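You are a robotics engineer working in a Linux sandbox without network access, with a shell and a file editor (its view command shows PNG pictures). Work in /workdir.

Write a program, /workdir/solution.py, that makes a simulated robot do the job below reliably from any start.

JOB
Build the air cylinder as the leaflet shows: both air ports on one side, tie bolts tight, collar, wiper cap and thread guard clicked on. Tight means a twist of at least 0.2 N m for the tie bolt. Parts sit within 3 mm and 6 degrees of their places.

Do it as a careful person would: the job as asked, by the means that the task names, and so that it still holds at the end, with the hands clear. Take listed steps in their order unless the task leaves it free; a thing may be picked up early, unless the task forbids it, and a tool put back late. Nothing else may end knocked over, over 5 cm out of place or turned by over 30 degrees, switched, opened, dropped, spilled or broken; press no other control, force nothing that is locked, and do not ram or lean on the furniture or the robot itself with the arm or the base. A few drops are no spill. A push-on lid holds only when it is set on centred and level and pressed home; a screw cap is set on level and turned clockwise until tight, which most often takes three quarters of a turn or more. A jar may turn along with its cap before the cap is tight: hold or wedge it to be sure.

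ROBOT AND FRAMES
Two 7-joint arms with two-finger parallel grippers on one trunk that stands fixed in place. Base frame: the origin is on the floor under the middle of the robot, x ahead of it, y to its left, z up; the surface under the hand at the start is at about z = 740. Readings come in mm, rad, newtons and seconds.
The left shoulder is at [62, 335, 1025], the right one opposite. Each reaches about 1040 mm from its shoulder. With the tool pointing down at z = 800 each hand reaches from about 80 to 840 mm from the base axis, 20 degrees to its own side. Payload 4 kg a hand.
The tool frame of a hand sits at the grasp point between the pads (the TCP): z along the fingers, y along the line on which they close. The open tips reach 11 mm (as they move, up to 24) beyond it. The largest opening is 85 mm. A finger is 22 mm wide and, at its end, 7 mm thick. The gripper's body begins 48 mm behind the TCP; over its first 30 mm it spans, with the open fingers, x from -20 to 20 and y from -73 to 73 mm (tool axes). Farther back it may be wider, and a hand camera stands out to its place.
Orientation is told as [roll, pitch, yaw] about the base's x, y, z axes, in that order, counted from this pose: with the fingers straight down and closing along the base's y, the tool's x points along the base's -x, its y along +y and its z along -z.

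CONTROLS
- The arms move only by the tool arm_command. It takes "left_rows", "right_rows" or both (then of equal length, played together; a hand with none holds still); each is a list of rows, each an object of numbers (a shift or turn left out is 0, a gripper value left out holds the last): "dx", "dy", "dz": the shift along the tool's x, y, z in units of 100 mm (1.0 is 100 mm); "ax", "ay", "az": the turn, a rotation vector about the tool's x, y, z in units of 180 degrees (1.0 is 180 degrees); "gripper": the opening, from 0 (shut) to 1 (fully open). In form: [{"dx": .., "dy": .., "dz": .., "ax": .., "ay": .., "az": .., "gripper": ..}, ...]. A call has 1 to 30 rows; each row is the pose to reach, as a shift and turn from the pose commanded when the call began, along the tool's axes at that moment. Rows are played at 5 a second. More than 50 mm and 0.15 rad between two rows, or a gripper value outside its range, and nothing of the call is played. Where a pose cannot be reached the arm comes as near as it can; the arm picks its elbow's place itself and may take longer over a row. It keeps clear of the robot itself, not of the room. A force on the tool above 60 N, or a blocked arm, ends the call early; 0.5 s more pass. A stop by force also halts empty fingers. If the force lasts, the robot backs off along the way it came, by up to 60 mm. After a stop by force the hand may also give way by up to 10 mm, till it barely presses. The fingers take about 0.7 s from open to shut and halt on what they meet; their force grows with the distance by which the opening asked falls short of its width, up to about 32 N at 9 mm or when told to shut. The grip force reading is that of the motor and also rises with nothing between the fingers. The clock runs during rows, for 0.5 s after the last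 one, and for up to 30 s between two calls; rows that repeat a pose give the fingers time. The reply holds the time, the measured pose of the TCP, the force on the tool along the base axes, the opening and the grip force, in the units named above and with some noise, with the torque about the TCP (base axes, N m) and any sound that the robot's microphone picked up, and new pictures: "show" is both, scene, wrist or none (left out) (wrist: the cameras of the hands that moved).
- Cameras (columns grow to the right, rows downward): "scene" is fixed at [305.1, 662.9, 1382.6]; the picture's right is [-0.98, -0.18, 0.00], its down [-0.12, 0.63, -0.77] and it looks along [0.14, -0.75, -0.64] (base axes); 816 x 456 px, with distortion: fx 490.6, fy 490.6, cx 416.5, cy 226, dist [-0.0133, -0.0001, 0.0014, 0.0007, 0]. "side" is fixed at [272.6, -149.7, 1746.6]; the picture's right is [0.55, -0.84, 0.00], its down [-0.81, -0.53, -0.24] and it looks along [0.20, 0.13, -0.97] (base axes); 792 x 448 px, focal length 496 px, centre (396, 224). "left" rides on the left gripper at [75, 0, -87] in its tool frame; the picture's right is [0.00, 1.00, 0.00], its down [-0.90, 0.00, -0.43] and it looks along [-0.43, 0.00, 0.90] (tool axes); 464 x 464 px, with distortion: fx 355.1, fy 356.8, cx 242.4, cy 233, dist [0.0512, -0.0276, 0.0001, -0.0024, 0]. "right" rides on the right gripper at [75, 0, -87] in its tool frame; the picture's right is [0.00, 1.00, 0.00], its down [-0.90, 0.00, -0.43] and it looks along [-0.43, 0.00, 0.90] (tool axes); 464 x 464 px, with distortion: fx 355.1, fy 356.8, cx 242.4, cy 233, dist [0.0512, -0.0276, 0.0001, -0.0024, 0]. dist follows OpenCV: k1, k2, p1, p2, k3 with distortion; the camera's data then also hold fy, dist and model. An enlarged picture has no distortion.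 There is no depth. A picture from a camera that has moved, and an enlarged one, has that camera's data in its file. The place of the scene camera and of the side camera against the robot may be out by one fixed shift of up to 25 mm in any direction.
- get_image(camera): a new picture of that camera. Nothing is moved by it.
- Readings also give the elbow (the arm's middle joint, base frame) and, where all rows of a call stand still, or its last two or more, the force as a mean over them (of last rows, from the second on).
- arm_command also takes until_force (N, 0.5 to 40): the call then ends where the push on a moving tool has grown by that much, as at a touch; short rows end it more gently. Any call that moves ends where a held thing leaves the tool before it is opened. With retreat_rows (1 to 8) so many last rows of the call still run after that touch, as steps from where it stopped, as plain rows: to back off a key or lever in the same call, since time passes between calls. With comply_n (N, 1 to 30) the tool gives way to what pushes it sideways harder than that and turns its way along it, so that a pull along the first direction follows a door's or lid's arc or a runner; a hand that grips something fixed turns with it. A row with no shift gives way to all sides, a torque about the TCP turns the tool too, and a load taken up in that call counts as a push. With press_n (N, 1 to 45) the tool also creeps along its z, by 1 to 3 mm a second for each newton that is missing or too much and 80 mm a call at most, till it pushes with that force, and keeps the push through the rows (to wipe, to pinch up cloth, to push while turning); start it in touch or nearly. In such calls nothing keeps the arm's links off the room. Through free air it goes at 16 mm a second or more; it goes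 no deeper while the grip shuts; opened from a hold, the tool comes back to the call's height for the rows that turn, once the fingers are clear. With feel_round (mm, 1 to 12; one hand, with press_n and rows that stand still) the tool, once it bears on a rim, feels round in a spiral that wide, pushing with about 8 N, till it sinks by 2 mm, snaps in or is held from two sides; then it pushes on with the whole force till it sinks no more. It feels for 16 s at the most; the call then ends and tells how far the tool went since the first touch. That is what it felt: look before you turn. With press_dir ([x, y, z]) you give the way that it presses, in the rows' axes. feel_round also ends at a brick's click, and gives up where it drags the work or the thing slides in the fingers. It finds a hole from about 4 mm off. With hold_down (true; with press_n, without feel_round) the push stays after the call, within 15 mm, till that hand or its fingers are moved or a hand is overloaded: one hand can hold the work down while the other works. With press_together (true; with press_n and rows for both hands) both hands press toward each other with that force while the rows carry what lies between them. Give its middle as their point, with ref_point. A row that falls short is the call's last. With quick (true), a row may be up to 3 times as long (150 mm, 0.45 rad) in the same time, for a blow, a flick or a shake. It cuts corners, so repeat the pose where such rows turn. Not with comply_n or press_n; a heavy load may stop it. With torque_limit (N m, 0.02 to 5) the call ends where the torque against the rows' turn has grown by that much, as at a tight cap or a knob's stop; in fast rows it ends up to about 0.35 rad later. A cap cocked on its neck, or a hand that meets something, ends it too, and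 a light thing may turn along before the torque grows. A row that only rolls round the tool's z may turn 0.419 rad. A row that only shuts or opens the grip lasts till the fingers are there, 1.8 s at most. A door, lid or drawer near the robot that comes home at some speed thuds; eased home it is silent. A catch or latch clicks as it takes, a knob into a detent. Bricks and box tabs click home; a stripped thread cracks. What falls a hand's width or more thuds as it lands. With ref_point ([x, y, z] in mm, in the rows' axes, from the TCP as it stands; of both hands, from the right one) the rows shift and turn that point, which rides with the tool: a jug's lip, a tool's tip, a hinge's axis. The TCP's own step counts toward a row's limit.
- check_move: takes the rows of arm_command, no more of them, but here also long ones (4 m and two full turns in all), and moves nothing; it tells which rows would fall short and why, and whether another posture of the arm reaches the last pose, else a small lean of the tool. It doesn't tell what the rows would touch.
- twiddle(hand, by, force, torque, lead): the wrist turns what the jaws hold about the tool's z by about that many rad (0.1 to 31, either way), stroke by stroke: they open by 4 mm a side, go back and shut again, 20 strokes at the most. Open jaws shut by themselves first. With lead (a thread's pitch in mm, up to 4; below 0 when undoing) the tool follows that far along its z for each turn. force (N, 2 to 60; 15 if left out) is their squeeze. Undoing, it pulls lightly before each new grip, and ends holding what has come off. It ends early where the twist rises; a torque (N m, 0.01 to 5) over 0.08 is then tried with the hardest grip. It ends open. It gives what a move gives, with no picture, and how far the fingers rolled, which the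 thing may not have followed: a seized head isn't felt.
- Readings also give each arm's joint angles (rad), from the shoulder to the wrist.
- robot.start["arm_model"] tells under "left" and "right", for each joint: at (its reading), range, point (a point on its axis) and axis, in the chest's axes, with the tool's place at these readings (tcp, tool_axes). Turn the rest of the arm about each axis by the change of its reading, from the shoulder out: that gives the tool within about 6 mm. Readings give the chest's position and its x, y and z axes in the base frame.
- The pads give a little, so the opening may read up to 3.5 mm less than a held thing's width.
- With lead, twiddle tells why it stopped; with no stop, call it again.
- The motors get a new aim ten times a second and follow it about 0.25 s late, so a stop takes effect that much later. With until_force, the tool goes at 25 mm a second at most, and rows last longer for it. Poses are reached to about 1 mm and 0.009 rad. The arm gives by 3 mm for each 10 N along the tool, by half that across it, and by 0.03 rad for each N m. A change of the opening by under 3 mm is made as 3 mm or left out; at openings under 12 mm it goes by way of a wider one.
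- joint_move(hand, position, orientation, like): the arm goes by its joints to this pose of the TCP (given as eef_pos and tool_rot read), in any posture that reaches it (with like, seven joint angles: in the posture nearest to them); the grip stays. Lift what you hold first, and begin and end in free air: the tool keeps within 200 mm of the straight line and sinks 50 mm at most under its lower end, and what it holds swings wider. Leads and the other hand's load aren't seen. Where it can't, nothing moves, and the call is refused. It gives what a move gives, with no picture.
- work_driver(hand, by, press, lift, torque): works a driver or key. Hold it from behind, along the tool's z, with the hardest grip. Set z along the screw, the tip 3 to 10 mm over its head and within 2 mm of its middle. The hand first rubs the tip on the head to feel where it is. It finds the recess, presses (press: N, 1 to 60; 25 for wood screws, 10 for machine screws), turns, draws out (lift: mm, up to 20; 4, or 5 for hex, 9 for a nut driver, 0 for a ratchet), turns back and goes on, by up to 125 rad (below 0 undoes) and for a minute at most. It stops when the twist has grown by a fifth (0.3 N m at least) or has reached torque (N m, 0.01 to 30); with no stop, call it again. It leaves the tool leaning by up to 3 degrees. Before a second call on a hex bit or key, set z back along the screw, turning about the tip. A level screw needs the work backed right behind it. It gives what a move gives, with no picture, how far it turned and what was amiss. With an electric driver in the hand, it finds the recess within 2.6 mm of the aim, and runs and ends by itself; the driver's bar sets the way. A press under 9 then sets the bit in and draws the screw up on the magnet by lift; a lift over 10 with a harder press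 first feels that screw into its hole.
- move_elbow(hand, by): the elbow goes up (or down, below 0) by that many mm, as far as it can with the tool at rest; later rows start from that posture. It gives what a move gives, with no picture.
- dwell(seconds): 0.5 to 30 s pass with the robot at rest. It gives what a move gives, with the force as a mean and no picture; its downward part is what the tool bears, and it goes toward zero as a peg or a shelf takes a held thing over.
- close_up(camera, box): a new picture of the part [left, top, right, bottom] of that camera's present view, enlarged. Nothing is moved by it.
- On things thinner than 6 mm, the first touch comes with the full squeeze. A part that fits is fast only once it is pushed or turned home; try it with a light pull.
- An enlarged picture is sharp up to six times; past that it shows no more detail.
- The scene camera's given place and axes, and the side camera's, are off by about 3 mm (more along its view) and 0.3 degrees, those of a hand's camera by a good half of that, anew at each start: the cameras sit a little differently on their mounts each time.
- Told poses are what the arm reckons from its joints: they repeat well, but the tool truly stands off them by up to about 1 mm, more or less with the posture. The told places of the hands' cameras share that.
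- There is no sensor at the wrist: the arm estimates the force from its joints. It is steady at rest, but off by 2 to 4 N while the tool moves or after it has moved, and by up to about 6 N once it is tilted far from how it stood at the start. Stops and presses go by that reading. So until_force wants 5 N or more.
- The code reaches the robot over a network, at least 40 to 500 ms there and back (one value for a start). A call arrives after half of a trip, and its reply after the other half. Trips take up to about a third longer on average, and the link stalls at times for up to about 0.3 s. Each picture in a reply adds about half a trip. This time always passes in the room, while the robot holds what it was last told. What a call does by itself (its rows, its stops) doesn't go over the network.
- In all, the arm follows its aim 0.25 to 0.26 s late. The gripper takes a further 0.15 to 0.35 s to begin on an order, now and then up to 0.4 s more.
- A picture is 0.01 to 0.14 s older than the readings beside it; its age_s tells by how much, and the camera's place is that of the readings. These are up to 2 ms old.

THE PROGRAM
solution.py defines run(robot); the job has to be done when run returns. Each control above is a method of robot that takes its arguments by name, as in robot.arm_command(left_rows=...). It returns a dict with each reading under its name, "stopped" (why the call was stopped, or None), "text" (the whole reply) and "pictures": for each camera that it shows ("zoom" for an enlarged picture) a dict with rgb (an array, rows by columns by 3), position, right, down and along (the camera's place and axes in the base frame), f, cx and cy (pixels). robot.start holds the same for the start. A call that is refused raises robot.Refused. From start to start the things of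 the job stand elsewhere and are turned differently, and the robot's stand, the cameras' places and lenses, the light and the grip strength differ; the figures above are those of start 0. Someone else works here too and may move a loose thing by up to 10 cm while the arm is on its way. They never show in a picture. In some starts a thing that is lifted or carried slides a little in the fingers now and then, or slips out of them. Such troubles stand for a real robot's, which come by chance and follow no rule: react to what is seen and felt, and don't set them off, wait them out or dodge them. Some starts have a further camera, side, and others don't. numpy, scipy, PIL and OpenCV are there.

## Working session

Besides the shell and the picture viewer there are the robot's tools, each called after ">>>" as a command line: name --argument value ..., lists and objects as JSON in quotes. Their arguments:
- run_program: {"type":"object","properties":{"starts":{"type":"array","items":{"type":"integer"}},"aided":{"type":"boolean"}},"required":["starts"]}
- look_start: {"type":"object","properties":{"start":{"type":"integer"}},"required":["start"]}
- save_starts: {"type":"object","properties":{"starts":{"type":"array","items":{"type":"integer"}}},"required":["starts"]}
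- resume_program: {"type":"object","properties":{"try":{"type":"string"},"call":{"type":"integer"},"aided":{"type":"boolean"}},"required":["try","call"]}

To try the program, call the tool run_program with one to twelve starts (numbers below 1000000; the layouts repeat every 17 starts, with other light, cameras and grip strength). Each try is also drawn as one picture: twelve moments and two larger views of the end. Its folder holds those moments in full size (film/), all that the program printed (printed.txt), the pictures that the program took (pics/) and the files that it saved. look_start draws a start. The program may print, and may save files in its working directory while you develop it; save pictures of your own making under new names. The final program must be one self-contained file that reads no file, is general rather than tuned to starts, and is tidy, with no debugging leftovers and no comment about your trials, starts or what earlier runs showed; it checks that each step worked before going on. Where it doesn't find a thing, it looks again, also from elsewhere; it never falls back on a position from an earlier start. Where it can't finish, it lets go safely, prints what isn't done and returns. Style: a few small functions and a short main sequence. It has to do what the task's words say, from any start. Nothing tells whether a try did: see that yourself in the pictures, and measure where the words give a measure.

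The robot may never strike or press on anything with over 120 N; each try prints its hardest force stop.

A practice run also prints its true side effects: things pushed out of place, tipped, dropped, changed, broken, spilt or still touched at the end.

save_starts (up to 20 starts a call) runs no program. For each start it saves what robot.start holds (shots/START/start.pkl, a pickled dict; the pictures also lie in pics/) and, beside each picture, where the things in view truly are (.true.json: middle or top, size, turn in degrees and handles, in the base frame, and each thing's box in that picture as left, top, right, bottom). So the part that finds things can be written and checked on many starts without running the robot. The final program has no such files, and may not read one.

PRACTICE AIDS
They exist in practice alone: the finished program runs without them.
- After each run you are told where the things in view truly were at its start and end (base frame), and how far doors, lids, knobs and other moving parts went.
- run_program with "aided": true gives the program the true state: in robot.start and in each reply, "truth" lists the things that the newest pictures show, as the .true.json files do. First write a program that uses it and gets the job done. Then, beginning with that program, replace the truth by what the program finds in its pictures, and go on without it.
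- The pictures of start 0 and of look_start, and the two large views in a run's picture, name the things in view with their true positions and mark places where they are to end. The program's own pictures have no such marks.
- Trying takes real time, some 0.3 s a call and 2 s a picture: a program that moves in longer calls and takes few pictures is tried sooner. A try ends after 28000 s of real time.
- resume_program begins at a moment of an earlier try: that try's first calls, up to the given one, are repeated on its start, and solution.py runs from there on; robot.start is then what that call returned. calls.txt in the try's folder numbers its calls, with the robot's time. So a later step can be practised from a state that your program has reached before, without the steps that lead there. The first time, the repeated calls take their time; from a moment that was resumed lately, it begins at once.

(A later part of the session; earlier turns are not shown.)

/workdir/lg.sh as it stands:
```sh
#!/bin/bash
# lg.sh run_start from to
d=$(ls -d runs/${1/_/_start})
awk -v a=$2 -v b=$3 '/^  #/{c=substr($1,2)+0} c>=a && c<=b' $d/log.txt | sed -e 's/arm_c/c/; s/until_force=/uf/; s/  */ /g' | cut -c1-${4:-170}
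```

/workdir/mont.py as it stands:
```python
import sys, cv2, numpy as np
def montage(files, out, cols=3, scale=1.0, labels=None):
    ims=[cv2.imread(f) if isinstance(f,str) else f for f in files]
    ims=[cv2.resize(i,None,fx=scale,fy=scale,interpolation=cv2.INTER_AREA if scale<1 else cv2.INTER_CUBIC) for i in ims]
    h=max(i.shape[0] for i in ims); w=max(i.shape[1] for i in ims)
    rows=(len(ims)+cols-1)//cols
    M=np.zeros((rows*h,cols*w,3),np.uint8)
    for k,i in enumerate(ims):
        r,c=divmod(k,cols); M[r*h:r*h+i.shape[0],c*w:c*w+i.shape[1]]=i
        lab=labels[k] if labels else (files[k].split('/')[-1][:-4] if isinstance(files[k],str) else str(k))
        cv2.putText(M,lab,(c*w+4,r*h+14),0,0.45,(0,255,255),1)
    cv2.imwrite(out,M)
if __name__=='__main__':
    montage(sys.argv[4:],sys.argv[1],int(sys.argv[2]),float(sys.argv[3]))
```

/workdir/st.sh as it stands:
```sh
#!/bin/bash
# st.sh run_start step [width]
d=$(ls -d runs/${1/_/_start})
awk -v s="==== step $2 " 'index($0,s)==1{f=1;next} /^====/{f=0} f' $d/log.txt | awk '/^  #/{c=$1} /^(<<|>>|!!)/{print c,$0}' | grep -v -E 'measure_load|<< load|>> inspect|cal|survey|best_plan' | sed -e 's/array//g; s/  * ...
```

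View /workdir/m1.png

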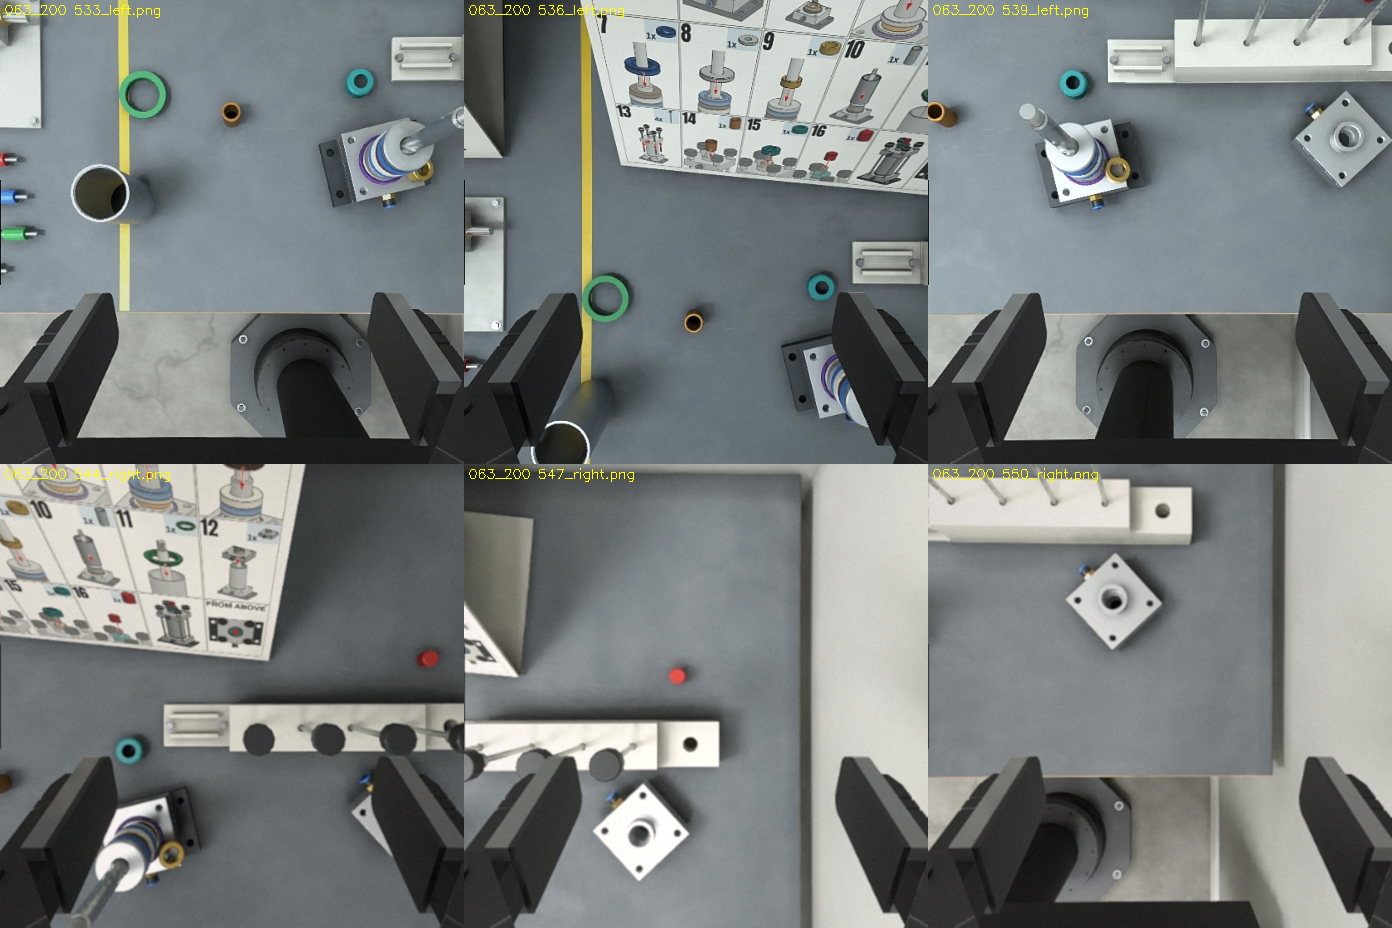

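```bash
cd /workdir; ./st.sh 063_204 9 170 | head -24 | grep -v 'inspect None'; ./st.sh 063_208 11 170 | head -16;  ./st.sh 063_210 11 170 | head -40 | grep -v 'inspect None'; ./st.sh 063_207 1 170 | head -14;  python3 se.py 063_204:500:560 063_208:720:770 063_207:100:169 063_210:530:587
```

```text
 >> pick collar [491.3 0.53 740. ] left cost 0.7 lean 0.0 rise 31
#489 >> put goal [447.06 128.3 838. ] entry 940
#491 !! DROP collar k 0.63 [469.26 82.65 962.65]
#495 !! Trouble: the collar slipped out of the fingers
#556 << identify collar near [418. 328. 748.] views 3 score 0.22 (([375.18, 319.82, 758.07]), ([0. , 0.86, 0.51])) 9s
#568 << identify collar near [375. 320. 758.] views 3 score 0.23 (([329.59, 326.7 , 748.24]), ([0.02, 0.9 , 0.43])) 12s
#578 << identify collar near [462. 304. 820.] views 3 score 0.18 (([513.87, 326.12, 745.5 ]), ([0., 0., 1.])) 3s
#592 << identify collar near [662. 328. 748.] views 3 score 0.23 (([558.68, 325.56, 749.47]), ([0.01, 0.91, 0.41])) 8s
#605 << identify collar near [559. 326. 749.] views 3 score 0.09 (([573.86, 299.81, 792.44]), ([0.01, 0.85, 0.52])) 6s
#617 << identify collar near [490. -0. 745.] views 3 score 0.05 (([570.8 , -49.55, 756.04]), ([0.75, -0.01, 0.67])) 8s
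#617 << plan_aside collar cost inf None 70s
#617 !! Trouble: no arm can bring the collar to the cylinder
#680 << identify collar near [561. 329. 749.] views 3 score 0.24 (([570.47, 325.4 , 746.1 ]), ([0.01, 0.87, 0.49])) 4s
#692 << identify collar near [570. 325. 746.] views 3 score 0.11 (([569.01, 324.93, 746.83]), ([0.01, 0.88, 0.48])) 4s
#704 << identify collar near [418. 328. 752.] views 3 score 0.14 (([354.49, 338.82, 756.04]), ([-0.01, -0.91, 0.42])) 9s
#714 << identify collar near [466. 312. 832.] views 3 score 0.15 (([517.45, 325.86, 745.5 ]), ([0., 0., 1.])) 7s
#723 << identify collar near [562. 316. 812.] views 3 score 0.15 (([521.93, 324.75, 745.5 ]), ([0., 0., 1.])) 9s
#734 << identify collar near [490. -0. 745.] views 3 score 0.05 (([570.93, -49.64, 756.11]), ([0.75, -0. , 0.66])) 11s
#695 >> pick stepped seal [488.83 235.31 740. ] left cost 5.1 lean 0.0 rise 0
#704 >> put goal [519.06 95.01 868. ] entry 940
#706 !! DROP stepped seal k 0.61 [513.64 151.53 962. ]
#711 !! Trouble: the stepped seal is not seen in the fingers
#750 << inspect None
#761 << identify stepped seal near [489. 235. 744.] views 3 score 0.52 (([503.67, 150.06, 763.28]), ([0.05, -0.75, -0.66])) 9s
#761 << plan_aside stepped seal cost 3.4 (([394. , -60. , 768.5]), ([-0., -1., 0.]), 9) 49s
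#761 >> set_aside 
#761 >> pick stepped seal [503.46 153.41 766.28] left cost 3.4 lean 0.13 rise 0
#770 !! Trouble: the fingers missed the stepped seal
#803 << inspect None
#814 << identify stepped seal near [501. 154. 763.] views 3 score 0.52 (([501.13, 153.94, 761.72]), ([0.05, -0.69, -0.73])) 14s
#814 << plan_aside stepped seal cost 4.2 (([442. , -48. , 768.5]), ([0., 1., 0.]), 9) 34s
#814 >> set_aside 
#814 >> pick stepped seal [500.91 157.02 764.99] right cost 4.2 lean 0.1 rise 0
#825 !! Trouble: the fingers missed the stepped seal
 >> pick stepped seal [622.12 -1.54 740. ] left cost 4.2 lean 0.0 rise 0
#514 >> put goal [531. 87.64 868. ] entry 940
#516 !! DROP stepped seal k 0.44 [593.02 33.07 964.96]
#521 !! Trouble: the stepped seal is not seen in the fingers
#574 << identify stepped seal near [590. 18. 744.] views 3 score 0.51 (([587.66, 18.1 , 744.22]), ([-0. , 0.01, -1. ])) 14s
#574 << plan_aside stepped seal cost 4.1 (([566.5 , -33. , 767.05]), ([0. , 0.95, 0.32]), 9) 97s
#574 >> set_aside 
#574 >> pick stepped seal [587.67 18.07 748.72] right cost 4.1 lean 0.76 rise 0
#587 !! Trouble: the fingers missed the stepped seal
#634 << identify stepped seal near [588. 17. 744.] views 3 score 0.51 (([589.2 , 15.32, 744.03]), ([-0.01, 0. , -1. ])) 13s
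#634 << plan_aside stepped seal cost 4.6 (([458.5, -141. , 768.5]), ([-1., 0., 0.]), 9) 80s
#634 >> set_aside 
#634 >> pick stepped seal [589.23 15.31 748.53] right cost 4.6 lean 1.0 rise 0
#648 >> put goal [458.5 -141. 768.5] entry 768
#667 << identify stepped seal near [454. -141. 768.] views 3 score 0.48 (([424.62, -138.15, 743.94]), ([-0.06, 0.04, -1. ])) 11s
#667 << plan_aside stepped seal cost 4.0 (([566.5 , -33. , 767.05]), ([0. , 0.95, 0.32]), 9) 74s
#667 >> set_aside 
#667 >> pick stepped seal [424.88 -138.32 748.43] right cost 4.0 lean 0.69 rise 0
#675 !! Trouble: the fingers missed the stepped seal
#724 << identify stepped seal near [421. -136. 744.] views 3 score 0.46 (([421.91, -137.18, 742.61]), ([0.05, -0.05, -1. ])) 10s
#724 << plan_aside stepped seal cost 20.0 (([566.5 , -33. , 767.05]), ([0. , 0.95, 0.32]), 9) 58s
#724 >> set_aside 
#724 >> pick stepped seal [421.7 -136.98 747.1 ] right cost 20.0 lean 0.69 rise 0
#737 !! Trouble: the fingers missed the stepped seal
#784 << identify stepped seal near [424. -138. 744.] views 3 score 0.45 (([424.55, -138.94, 742.39]), ([0.05, -0.03, -1. ])) 23s
#784 << plan_aside stepped seal cost 20.2 (([566.5 , -33. , 767.05]), ([0. , 0.95, 0.32]), 9) 78s
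#784 >> set_aside 
#784 >> pick stepped seal [424.32 -138.82 746.88] right cost 20.2 lean 0.72 rise 0
#797 !! Trouble: the fingers missed the stepped seal
#844 << identify stepped seal near [425. -141. 743.] views 3 score 0.46 (([425.8 , -140.62, 742.63]), ([0.06, -0.04, -1. ])) 11s
#844 << plan_aside stepped seal cost 20.2 (([566.5 , -33. , 767.05]), ([0. , 0.95, 0.32]), 9) 93s
#844 >> set_aside 
#844 >> pick stepped seal [425.54 -140.45 747.12] right cost 20.2 lean 0.68 rise 0
#859 !! Trouble: the stepped seal slipped out of the fingers
#65 >> pick barrel seal [667.46 -139.58 753.7 ] right cost 0.8 lean 0.0 rise 0
#75 >> put goal [517.83 14.57 774. ] entry 785
#77 !! DROP barrel seal k 0.08 [655.83 -126.9 961.44]
#82 !! Trouble: the barrel seal is not seen in the fingers
#121 << inspect None
#133 << identify barrel seal near [665. -140. 755.] views 3 score 0.01 (([564.21, -82.02, 757.13]), ([-0.74, 0.15, 0.66])) 9s
#145 << identify barrel seal near [758. -154. 744.] views 3 score 0.20 (([790.75, -149.96, 742. ]), ([0., 0., 1.])) 9s
#157 << identify barrel seal near [670. -74. 756.] views 3 score 0.16 (([769.71, -164.14, 764.93]), ([-0.98, -0.21, 0.04])) 7s
#169 << identify barrel seal near [718. -90. 744.] views 3 score 0.33 (([790.67, -156.35, 742. ]), ([0., 0., 1.])) 6s
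#169 << plan_aside barrel seal cost inf None 0s
#169 !! Trouble: no arm can bring the barrel seal to the cylinder
#201 << inspect None
#213 << identify barrel seal near [754. -154. 752.] views 3 score 0.45 (([790.95, -151.15, 742. ]), ([0., 0., 1.])) 5s
#213 << plan_aside barrel seal cost inf None 0s
21
```

View /workdir/m1.png

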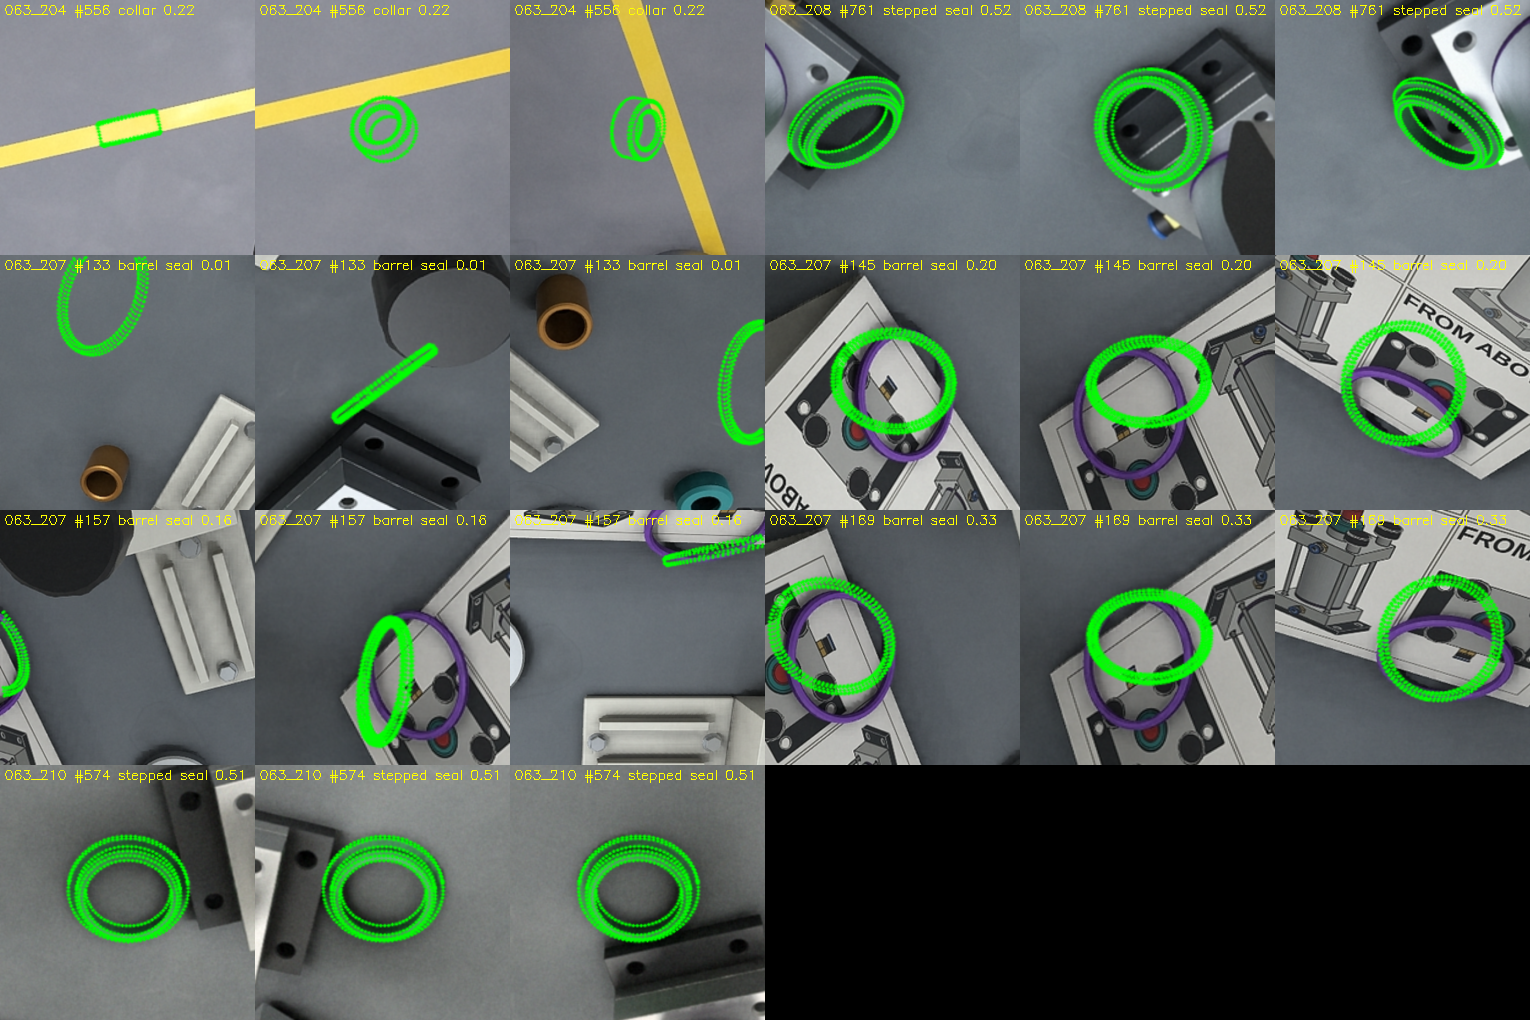

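```bash
cd /workdir; ./lg.sh 063_208 762 770; ./lg.sh 063_210 577 587;  ./lg.sh 063_210 636 657; ./lg.sh 063_210 846 859; grep -h -B3 "missed the stepped" runs/063_start2{08,10}/log.txt | grep -o ' w[0-9.]*' | tr '\n' ' '
```

```text
 #762 c l t2152.1 n3 p[580.7, 182.4, 973.8] F[-2.0, -0.2, 0.0] w85.3
 #763 joint l t2159.0 n0 p[477.8, 160.3, 976.4] F[1.6, 1.1, 1.0] w85.3
 #764 c l t2165.0 n5 uf12 p[477.0, 160.5, 851.8] F[0.1, 1.1, 3.2] w23.2
 #765 close_up left
 fit stepped seal [502.69 153.74 766.42] moved [-0.77 0.33 0.14] rot [42.7 2.7 82.6] score 0.56 col 1.00 vis 0.64
 #766 c l t2166.7 n2 p[477.1, 160.8, 842.6] F[-0.2, 2.0, 2.9] w23.2
 #767 c l t2170.3 n14 uf6 p[475.4, 171.1, 791.4] F[0.0, 0.3, 2.1] w23.2
 #768 c l t2172.1 n5 uf6 p[476.6, 160.9, 782.8] F[-0.1, 2.3, 1.3] w23.2
 #769 c l t2174.3 n4 p[476.7, 161.2, 783.1] F[0.5, 3.7, 1.7] w4.9
 #770 c l t2176.3 n4 p[476.6, 161.2, 783.1] F[0.3, 2.4, 1.2] w22.9
!! Trouble: the fingers missed the stepped seal
>> survey 
 #577 c l t1592.6 n2 p[608.2, -52.4, 959.0] F[-0.2, -0.1, -0.3] w85.1
 #578 c l t1593.7 n2 p[608.7, -52.1, 971.6] F[-0.2, -1.3, -0.4] w85.1
 #579 joint l t1598.3 n0 p[239.8, 330.2, 1119.7] F[0.9, -1.7, -0.7] w85.1
 #580 c l t1599.4 n2 uf12 p[240.2, 330.1, 1119.7] F[0.9, -1.6, -0.8] w85.1
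 #581 joint r t1604.3 n0 p[612.2, 10.1, 975.2] F[0.1, 0.3, -1.7] w85.1
 #582 c r t1610.8 n5 uf12 p[612.3, 9.2, 835.5] F[0.6, -1.7, -0.6] w23.2
 #583 close_up right
 fit stepped seal [587.89 18.01 748.93] moved [ 0.22 -0.06 0.21] rot [ -0.4 -0.1 167.8] score 0.54 col 0.81 vis 0.91
 #584 c r t1612.2 n2 p[612.7, 9.6, 826.2] F[-0.8, -1.7, 0.6] w23.2
 #585 c r t1616.3 n17 uf6 p[613.0, 9.4, 766.0] F[-0.3, -1.6, 0.5] w23.2
 #586 c r t1618.4 n4 p[613.2, 9.1, 767.7] F[-2.1, -2.5, 3.3] w4.5
 #587 c r t1620.3 n4 p[612.6, 9.6, 766.0] F[-2.0, -0.5, 1.5] w22.7
!! Trouble: the fingers missed the stepped seal
>> survey 
 #636 c l t1763.1 n2 p[606.9, -53.2, 946.7] F[-0.2, -1.4, 0.2] w85.1
 #637 c l t1764.2 n2 p[607.1, -53.1, 959.5] F[-0.8, -1.2, -1.2] w85.1
 #638 c l t1765.3 n2 p[606.9, -53.6, 971.7] F[-1.2, -1.3, 0.1] w85.1
 #639 joint l t1769.9 n0 p[240.0, 330.2, 1120.1] F[0.8, -1.5, 0.3] w85.1
 #640 c l t1771.0 n2 uf12 p[240.2, 330.1, 1120.1] F[0.9, -1.4, 0.5] w85.1
 #641 joint r t1778.0 n0 p[567.2, -1.8, 974.9] F[0.4, -1.3, 0.4] w85.1
 #642 c r t1784.5 n5 uf12 p[567.7, -1.5, 832.3] F[-0.5, -0.6, 1.0] w23.7
 #643 close_up right
 fit stepped seal [589.36 15.23 748.43] moved [ 0.12 -0.08 -0.1 ] rot [ -0.2 -0.4 -154.8] score 0.35 col 0.59 vis 0.65
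 #644 c r t1786.0 n2 p[566.9, -1.7, 822.9] F[-0.2, -0.3, 2.0] w23.7
 #645 c r t1790.1 n17 uf6 p[567.9, -1.4, 763.2] F[-1.0, -0.8, 0.4] w23.7
 #646 c r t1792.0 n4 p[568.0, -1.4, 763.7] F[0.0, 0.0, 2.6] w7.7
 #647 c r t1793.8 n6 p[567.2, -1.7, 782.6] F[-0.5, 0.6, -0.2] w7.7
 #648 c r t1795.5 n5 p[567.6, -1.5, 833.0] F[-0.6, -1.7, 0.2] w7.7
>> put goal [ 458.5 -141. 768.5] entry 768
 #649 c r t1797.3 n5 p[567.4, -1.6, 984.4] F[-2.4, -1.4, 1.1] w7.7
 #650 joint r t1804.6 n0 p[474.2, -120.8, 1006.5] F[1.3, 0.7, 0.3] w4.5
 #651 c r t1813.8 n7 uf12 p[473.4, -120.9, 798.5] F[0.9, -0.3, 0.8] w4.5
 #652 c r t1814.9 n2 p[473.7, -120.8, 792.0] F[1.2, -0.9, 1.0] w4.5
 #653 c r t1816.5 n4 uf6 p[474.0, -120.7, 784.7] F[-0.8, -1.0, 4.2] w4.5
 #654 c r t1818.4 n4 p[473.8, -121.1, 784.0] F[-1.3, -0.3, 2.2] w22.7
 #655 c r t1820.1 n5 p[473.8, -121.1, 809.3] F[-0.3, -1.1, -0.8] w22.7
 #656 c r t1822.1 n6 p[473.2, -121.7, 988.5] F[-0.5, -0.4, -0.7] w22.7
 #657 joint r t1828.3 n0 p[434.8, -211.0, 972.0] F[0.6, 0.1, -1.5] w22.7
 #846 c l t2416.3 n2 p[443.9, -210.4, 946.5] F[0.8, -0.5, -0.5] w85.1
 #847 c l t2417.4 n2 p[443.6, -210.1, 958.6] F[0.0, 0.4, -0.5] w85.1
 #848 c l t2418.5 n2 p[444.3, -209.9, 972.4] F[-0.2, 0.3, -2.0] w85.1
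 #849 joint l t2423.2 n0 p[239.9, 330.3, 1120.0] F[1.5, 0.0, -1.4] w85.1
 #850 c l t2424.4 n2 uf12 p[240.2, 330.2, 1120.0] F[1.7, 0.0, -1.6] w85.1
 #851 joint r t2428.0 n0 p[443.5, -121.2, 975.5] F[0.1, -1.7, 1.3] w85.1
 #852 c r t2434.5 n5 uf12 p[443.5, -121.7, 834.5] F[-0.4, -3.7, 1.9] w22.7
 #853 close_up right
 fit stepped seal [ 426.02 -140.28 747.88] moved [0.48 0.17 0.76] rot [ 2.1 3.4 -175.6] score 0.43 col 0.76 vis 1.00
 #854 c r t2436.0 n2 p[443.9, -121.6, 825.0] F[-0.3, -3.6, 0.5] w22.7
 #855 c r t2440.1 n17 uf6 p[443.6, -121.9, 765.8] F[-0.9, -2.0, 1.8] w22.7
 #856 c r t2442.2 n4 p[443.9, -121.6, 766.4] F[-0.4, -1.5, 4.4] w8.0
 #857 c r t2444.0 n6 p[443.5, -121.0, 785.3] F[0.3, -1.8, -0.5] w8.0
 #858 c r t2445.6 n7 p[483.7, -121.6, 819.0] F[-1.1, -0.5, 1.1] w0.0 STOP stopped in row 5 (right hand): the held thing left the tool; the comma
 #859 c r t2447.5 n4 p[483.8, -121.6, 819.1] F[-0.9, -0.6, 0.9] w16.0 HEARD thud, thud, thud
!! Trouble: the stepped seal slipped out of the fingers
>> survey 
 w23.2  w4.9  w22.9  w22.9  w4.9  w22.9  w22.9  w4.1  w22.9  w22.9  w4.3  w22.9  w23.5  w4.3  w22.9  w22.3  w4.3  w22.9  w22.9  w4.9  w22.9  w22.9  w4.1  w22.9  w22.9  w4.9  w22.9  w23.2  w4.5  w22.7  w22.7  w4.0  w22.7  w23.7  w4.8  w22.7  w22.7  w5.1  w22.7 
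```

```bash
cd /workdir; ./st.sh 063_203 12 170 | head -40 | grep -v 'inspect None'; ./st.sh 063_202 10 170 | head -30 | grep -v 'inspect None'; python3 se.py 063_203:880:975 063_202:760:890
```

```text
 >> pick head [529.71 -321.36 740. ] right cost 0.6 lean 0.0 rise 0
#861 >> put goal [557.66 -14.47 871. ] entry 940
#863 !! DROP head k 0.22 [555.5 -264.69 963.1 ]
#867 !! Trouble: the head slipped out of the fingers
#916 << identify head near [580. -212. 759.] views 3 score 0.29 (([583.81, -207.5 , 759. ]), ([0., 0., 1.])) 41s
#928 << identify head near [587. -206. 752.] views 3 score 0.28 (([583.77, -208.01, 759. ]), ([0., 0., 1.])) 42s
#940 << identify head near [587. -258. 752.] views 3 score 0.27 (([579.43, -213.14, 759. ]), ([0., 0., 1.])) 27s
#952 << identify head near [543. -230. 744.] views 3 score 0.26 (([579.5 , -213.67, 759. ]), ([0., 0., 1.])) 26s
#964 << identify head near [530. -324. 759.] views 3 score 0.06 (([580.84, -265.55, 759. ]), ([0., 0., 1.])) 38s
#964 >> pick head [583.81 -207.5 740. ] right cost 1.1 lean 0.0 rise 0
#972 !! Trouble: the fingers missed the head
#1022 << identify head near [581. -209. 759.] views 3 score 0.30 (([583.58, -207.88, 759. ]), ([0., 0., 1.])) 27s
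#1034 << identify head near [587. -222. 744.] views 3 score 0.28 (([583.78, -207.22, 759. ]), ([0., 0., 1.])) 36s
#1046 << identify head near [611. -178. 744.] views 3 score 0.28 (([579.38, -215.37, 759. ]), ([0., 0., 1.])) 33s
#1058 << identify head near [611. -266. 744.] views 3 score 0.26 (([579.33, -213.1 , 759. ]), ([0., 0., 1.])) 38s
#1070 << identify head near [530. -324. 759.] views 3 score 0.06 (([580.84, -265.55, 759. ]), ([0., 0., 1.])) 31s
#1070 >> pick head [583.58 -207.88 740. ] right cost 1.5 lean 0.07 rise 0
#1078 !! Trouble: the fingers missed the head
#1128 << identify head near [581. -209. 764.] views 3 score 0.30 (([579.38, -213.46, 759. ]), ([0., 0., 1.])) 32s
#1140 << identify head near [587. -222. 744.] views 3 score 0.27 (([579.26, -213.34, 759. ]), ([0., 0., 1.])) 36s
#1152 << identify head near [563. -178. 744.] views 3 score 0.27 (([579.98, -214.5 , 759. ]), ([0., 0., 1.])) 16s
#1164 << identify head near [543. -246. 744.] views 3 score 0.28 (([579.33, -207.58, 759. ]), ([0., 0., 1.])) 17s
#1176 << identify head near [530. -324. 759.] views 3 score 0.06 (([573.94, -270.88, 759. ]), ([0., 0., 1.])) 20s
#1176 >> pick head [579.38 -213.46 740. ] right cost 0.6 lean 0.0 rise 0
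#1185 >> put goal [557.72 -14.07 871. ] entry 940
#1199 << inspect (([0.59, -0.44, 1.14]), ([-0.1, 0.2, -0.1]))
#734 >> pick barrel [565.49 166.14 740. ] left cost 0.8 lean 0.0 rise 19
#743 >> put goal [558.91 29.31 778. ] entry 940
#745 !! DROP barrel k 0.05 [567.33 161.52 959.76]
#749 !! Trouble: the barrel slipped out of the fingers
#790 << identify barrel near [424. 176. 784.] views 3 score 0.15 (([449.89, 291.48, 764.59]), ([-1. , -0.06, 0.06])) 6s
#801 << identify barrel near [742. -81. 760.] views 3 score 0.16 (([720.82, -92.75, 783.17]), ([0.01, -0.99, 0.17])) 4s
#815 << identify barrel near [544. 304. 789.] views 3 score 0.10 (([420.79, 314.58, 786.41]), ([-0.06, 0.86, 0.5 ])) 1s
#827 << identify barrel near [566. 166. 788.] views 3 score 0.07 (([619.63, 68.93, 794.62]), ([-0.35, 0.75, 0.56])) 2s
#827 !! Trouble: a barrel is not found
#869 << identify barrel near [736. -78. 768.] views 3 score 0.23 (([638.09, -191.42, 781.57]), ([-0.95, -0.02, 0.31])) 4s
#881 << identify barrel near [565. -13. 776.] views 3 score 0.35 (([704.15, -89.42, 784.94]), ([-0. , -0.97, 0.26])) 4s
#881 << plan_aside barrel cost 2.2 (([532. , -85.5, 768.5]), ([-1., 0., 0.]), 57) 13s
#881 >> pick barrel [704.24 -43.08 772.44] right cost 4.3 lean 0.27 rise 0
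#887 !! Trouble: the barrel is not where it was
#932 << identify barrel near [704. -89. 785.] views 3 score 0.19 (([714.34, -91.5 , 780.2 ]), ([-0.01, -0.97, 0.23])) 5s
#943 << identify barrel near [742. -79. 755.] views 3 score 0.19 (([636.54, -165.15, 779.53]), ([-0.94, -0.02, 0.34])) 2s
#955 << identify barrel near [417. 173. 784.] views 3 score 0.12 (([440.58, 279.2 , 780.95]), ([-0.94, -0.22, 0.26])) 6s
#966 << identify barrel near [715. -375. 765.] views 3 score 0.15 (([796.59, -251.49, 783.59]), ([0.87, 0.02, 0.49])) 5s
#978 << identify barrel near [566. 166. 788.] views 3 score 0.04 (([619.77, 226.21, 788. ]), ([0., 0., 1.])) 2s
#978 << plan_aside barrel cost 2.2 (([532. , -85.5, 768.5]), ([-1., 0., 0.]), 57) 8s
#978 >> pick barrel [704.24 -43.08 772.44] right cost 4.3 lean 0.27 rise 0
#984 !! Trouble: the barrel is not where it was
#1029 << identify barrel near [704. -89. 785.] views 3 score 0.18 (([714.67, -92.47, 776.91]), ([-0.01, -0.97, 0.22])) 5s
#1040 << identify barrel near [738. -78. 770.] views 3 score 0.15 (([720.98, -92.22, 783.74]), ([0.01, -0.98, 0.18])) 6s
#1051 << identify barrel near [413. 179. 797.] views 3 score 0.15 (([453.74, 287.6 , 774.76]), ([-0.99, 0. , 0.11])) 6s
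#1062 << identify barrel near [595. -344. 766.] views 3 score 0.07 (([661.3 , -332.19, 791.07]), ([0.06, -0.67, 0.74])) 6s
33
```

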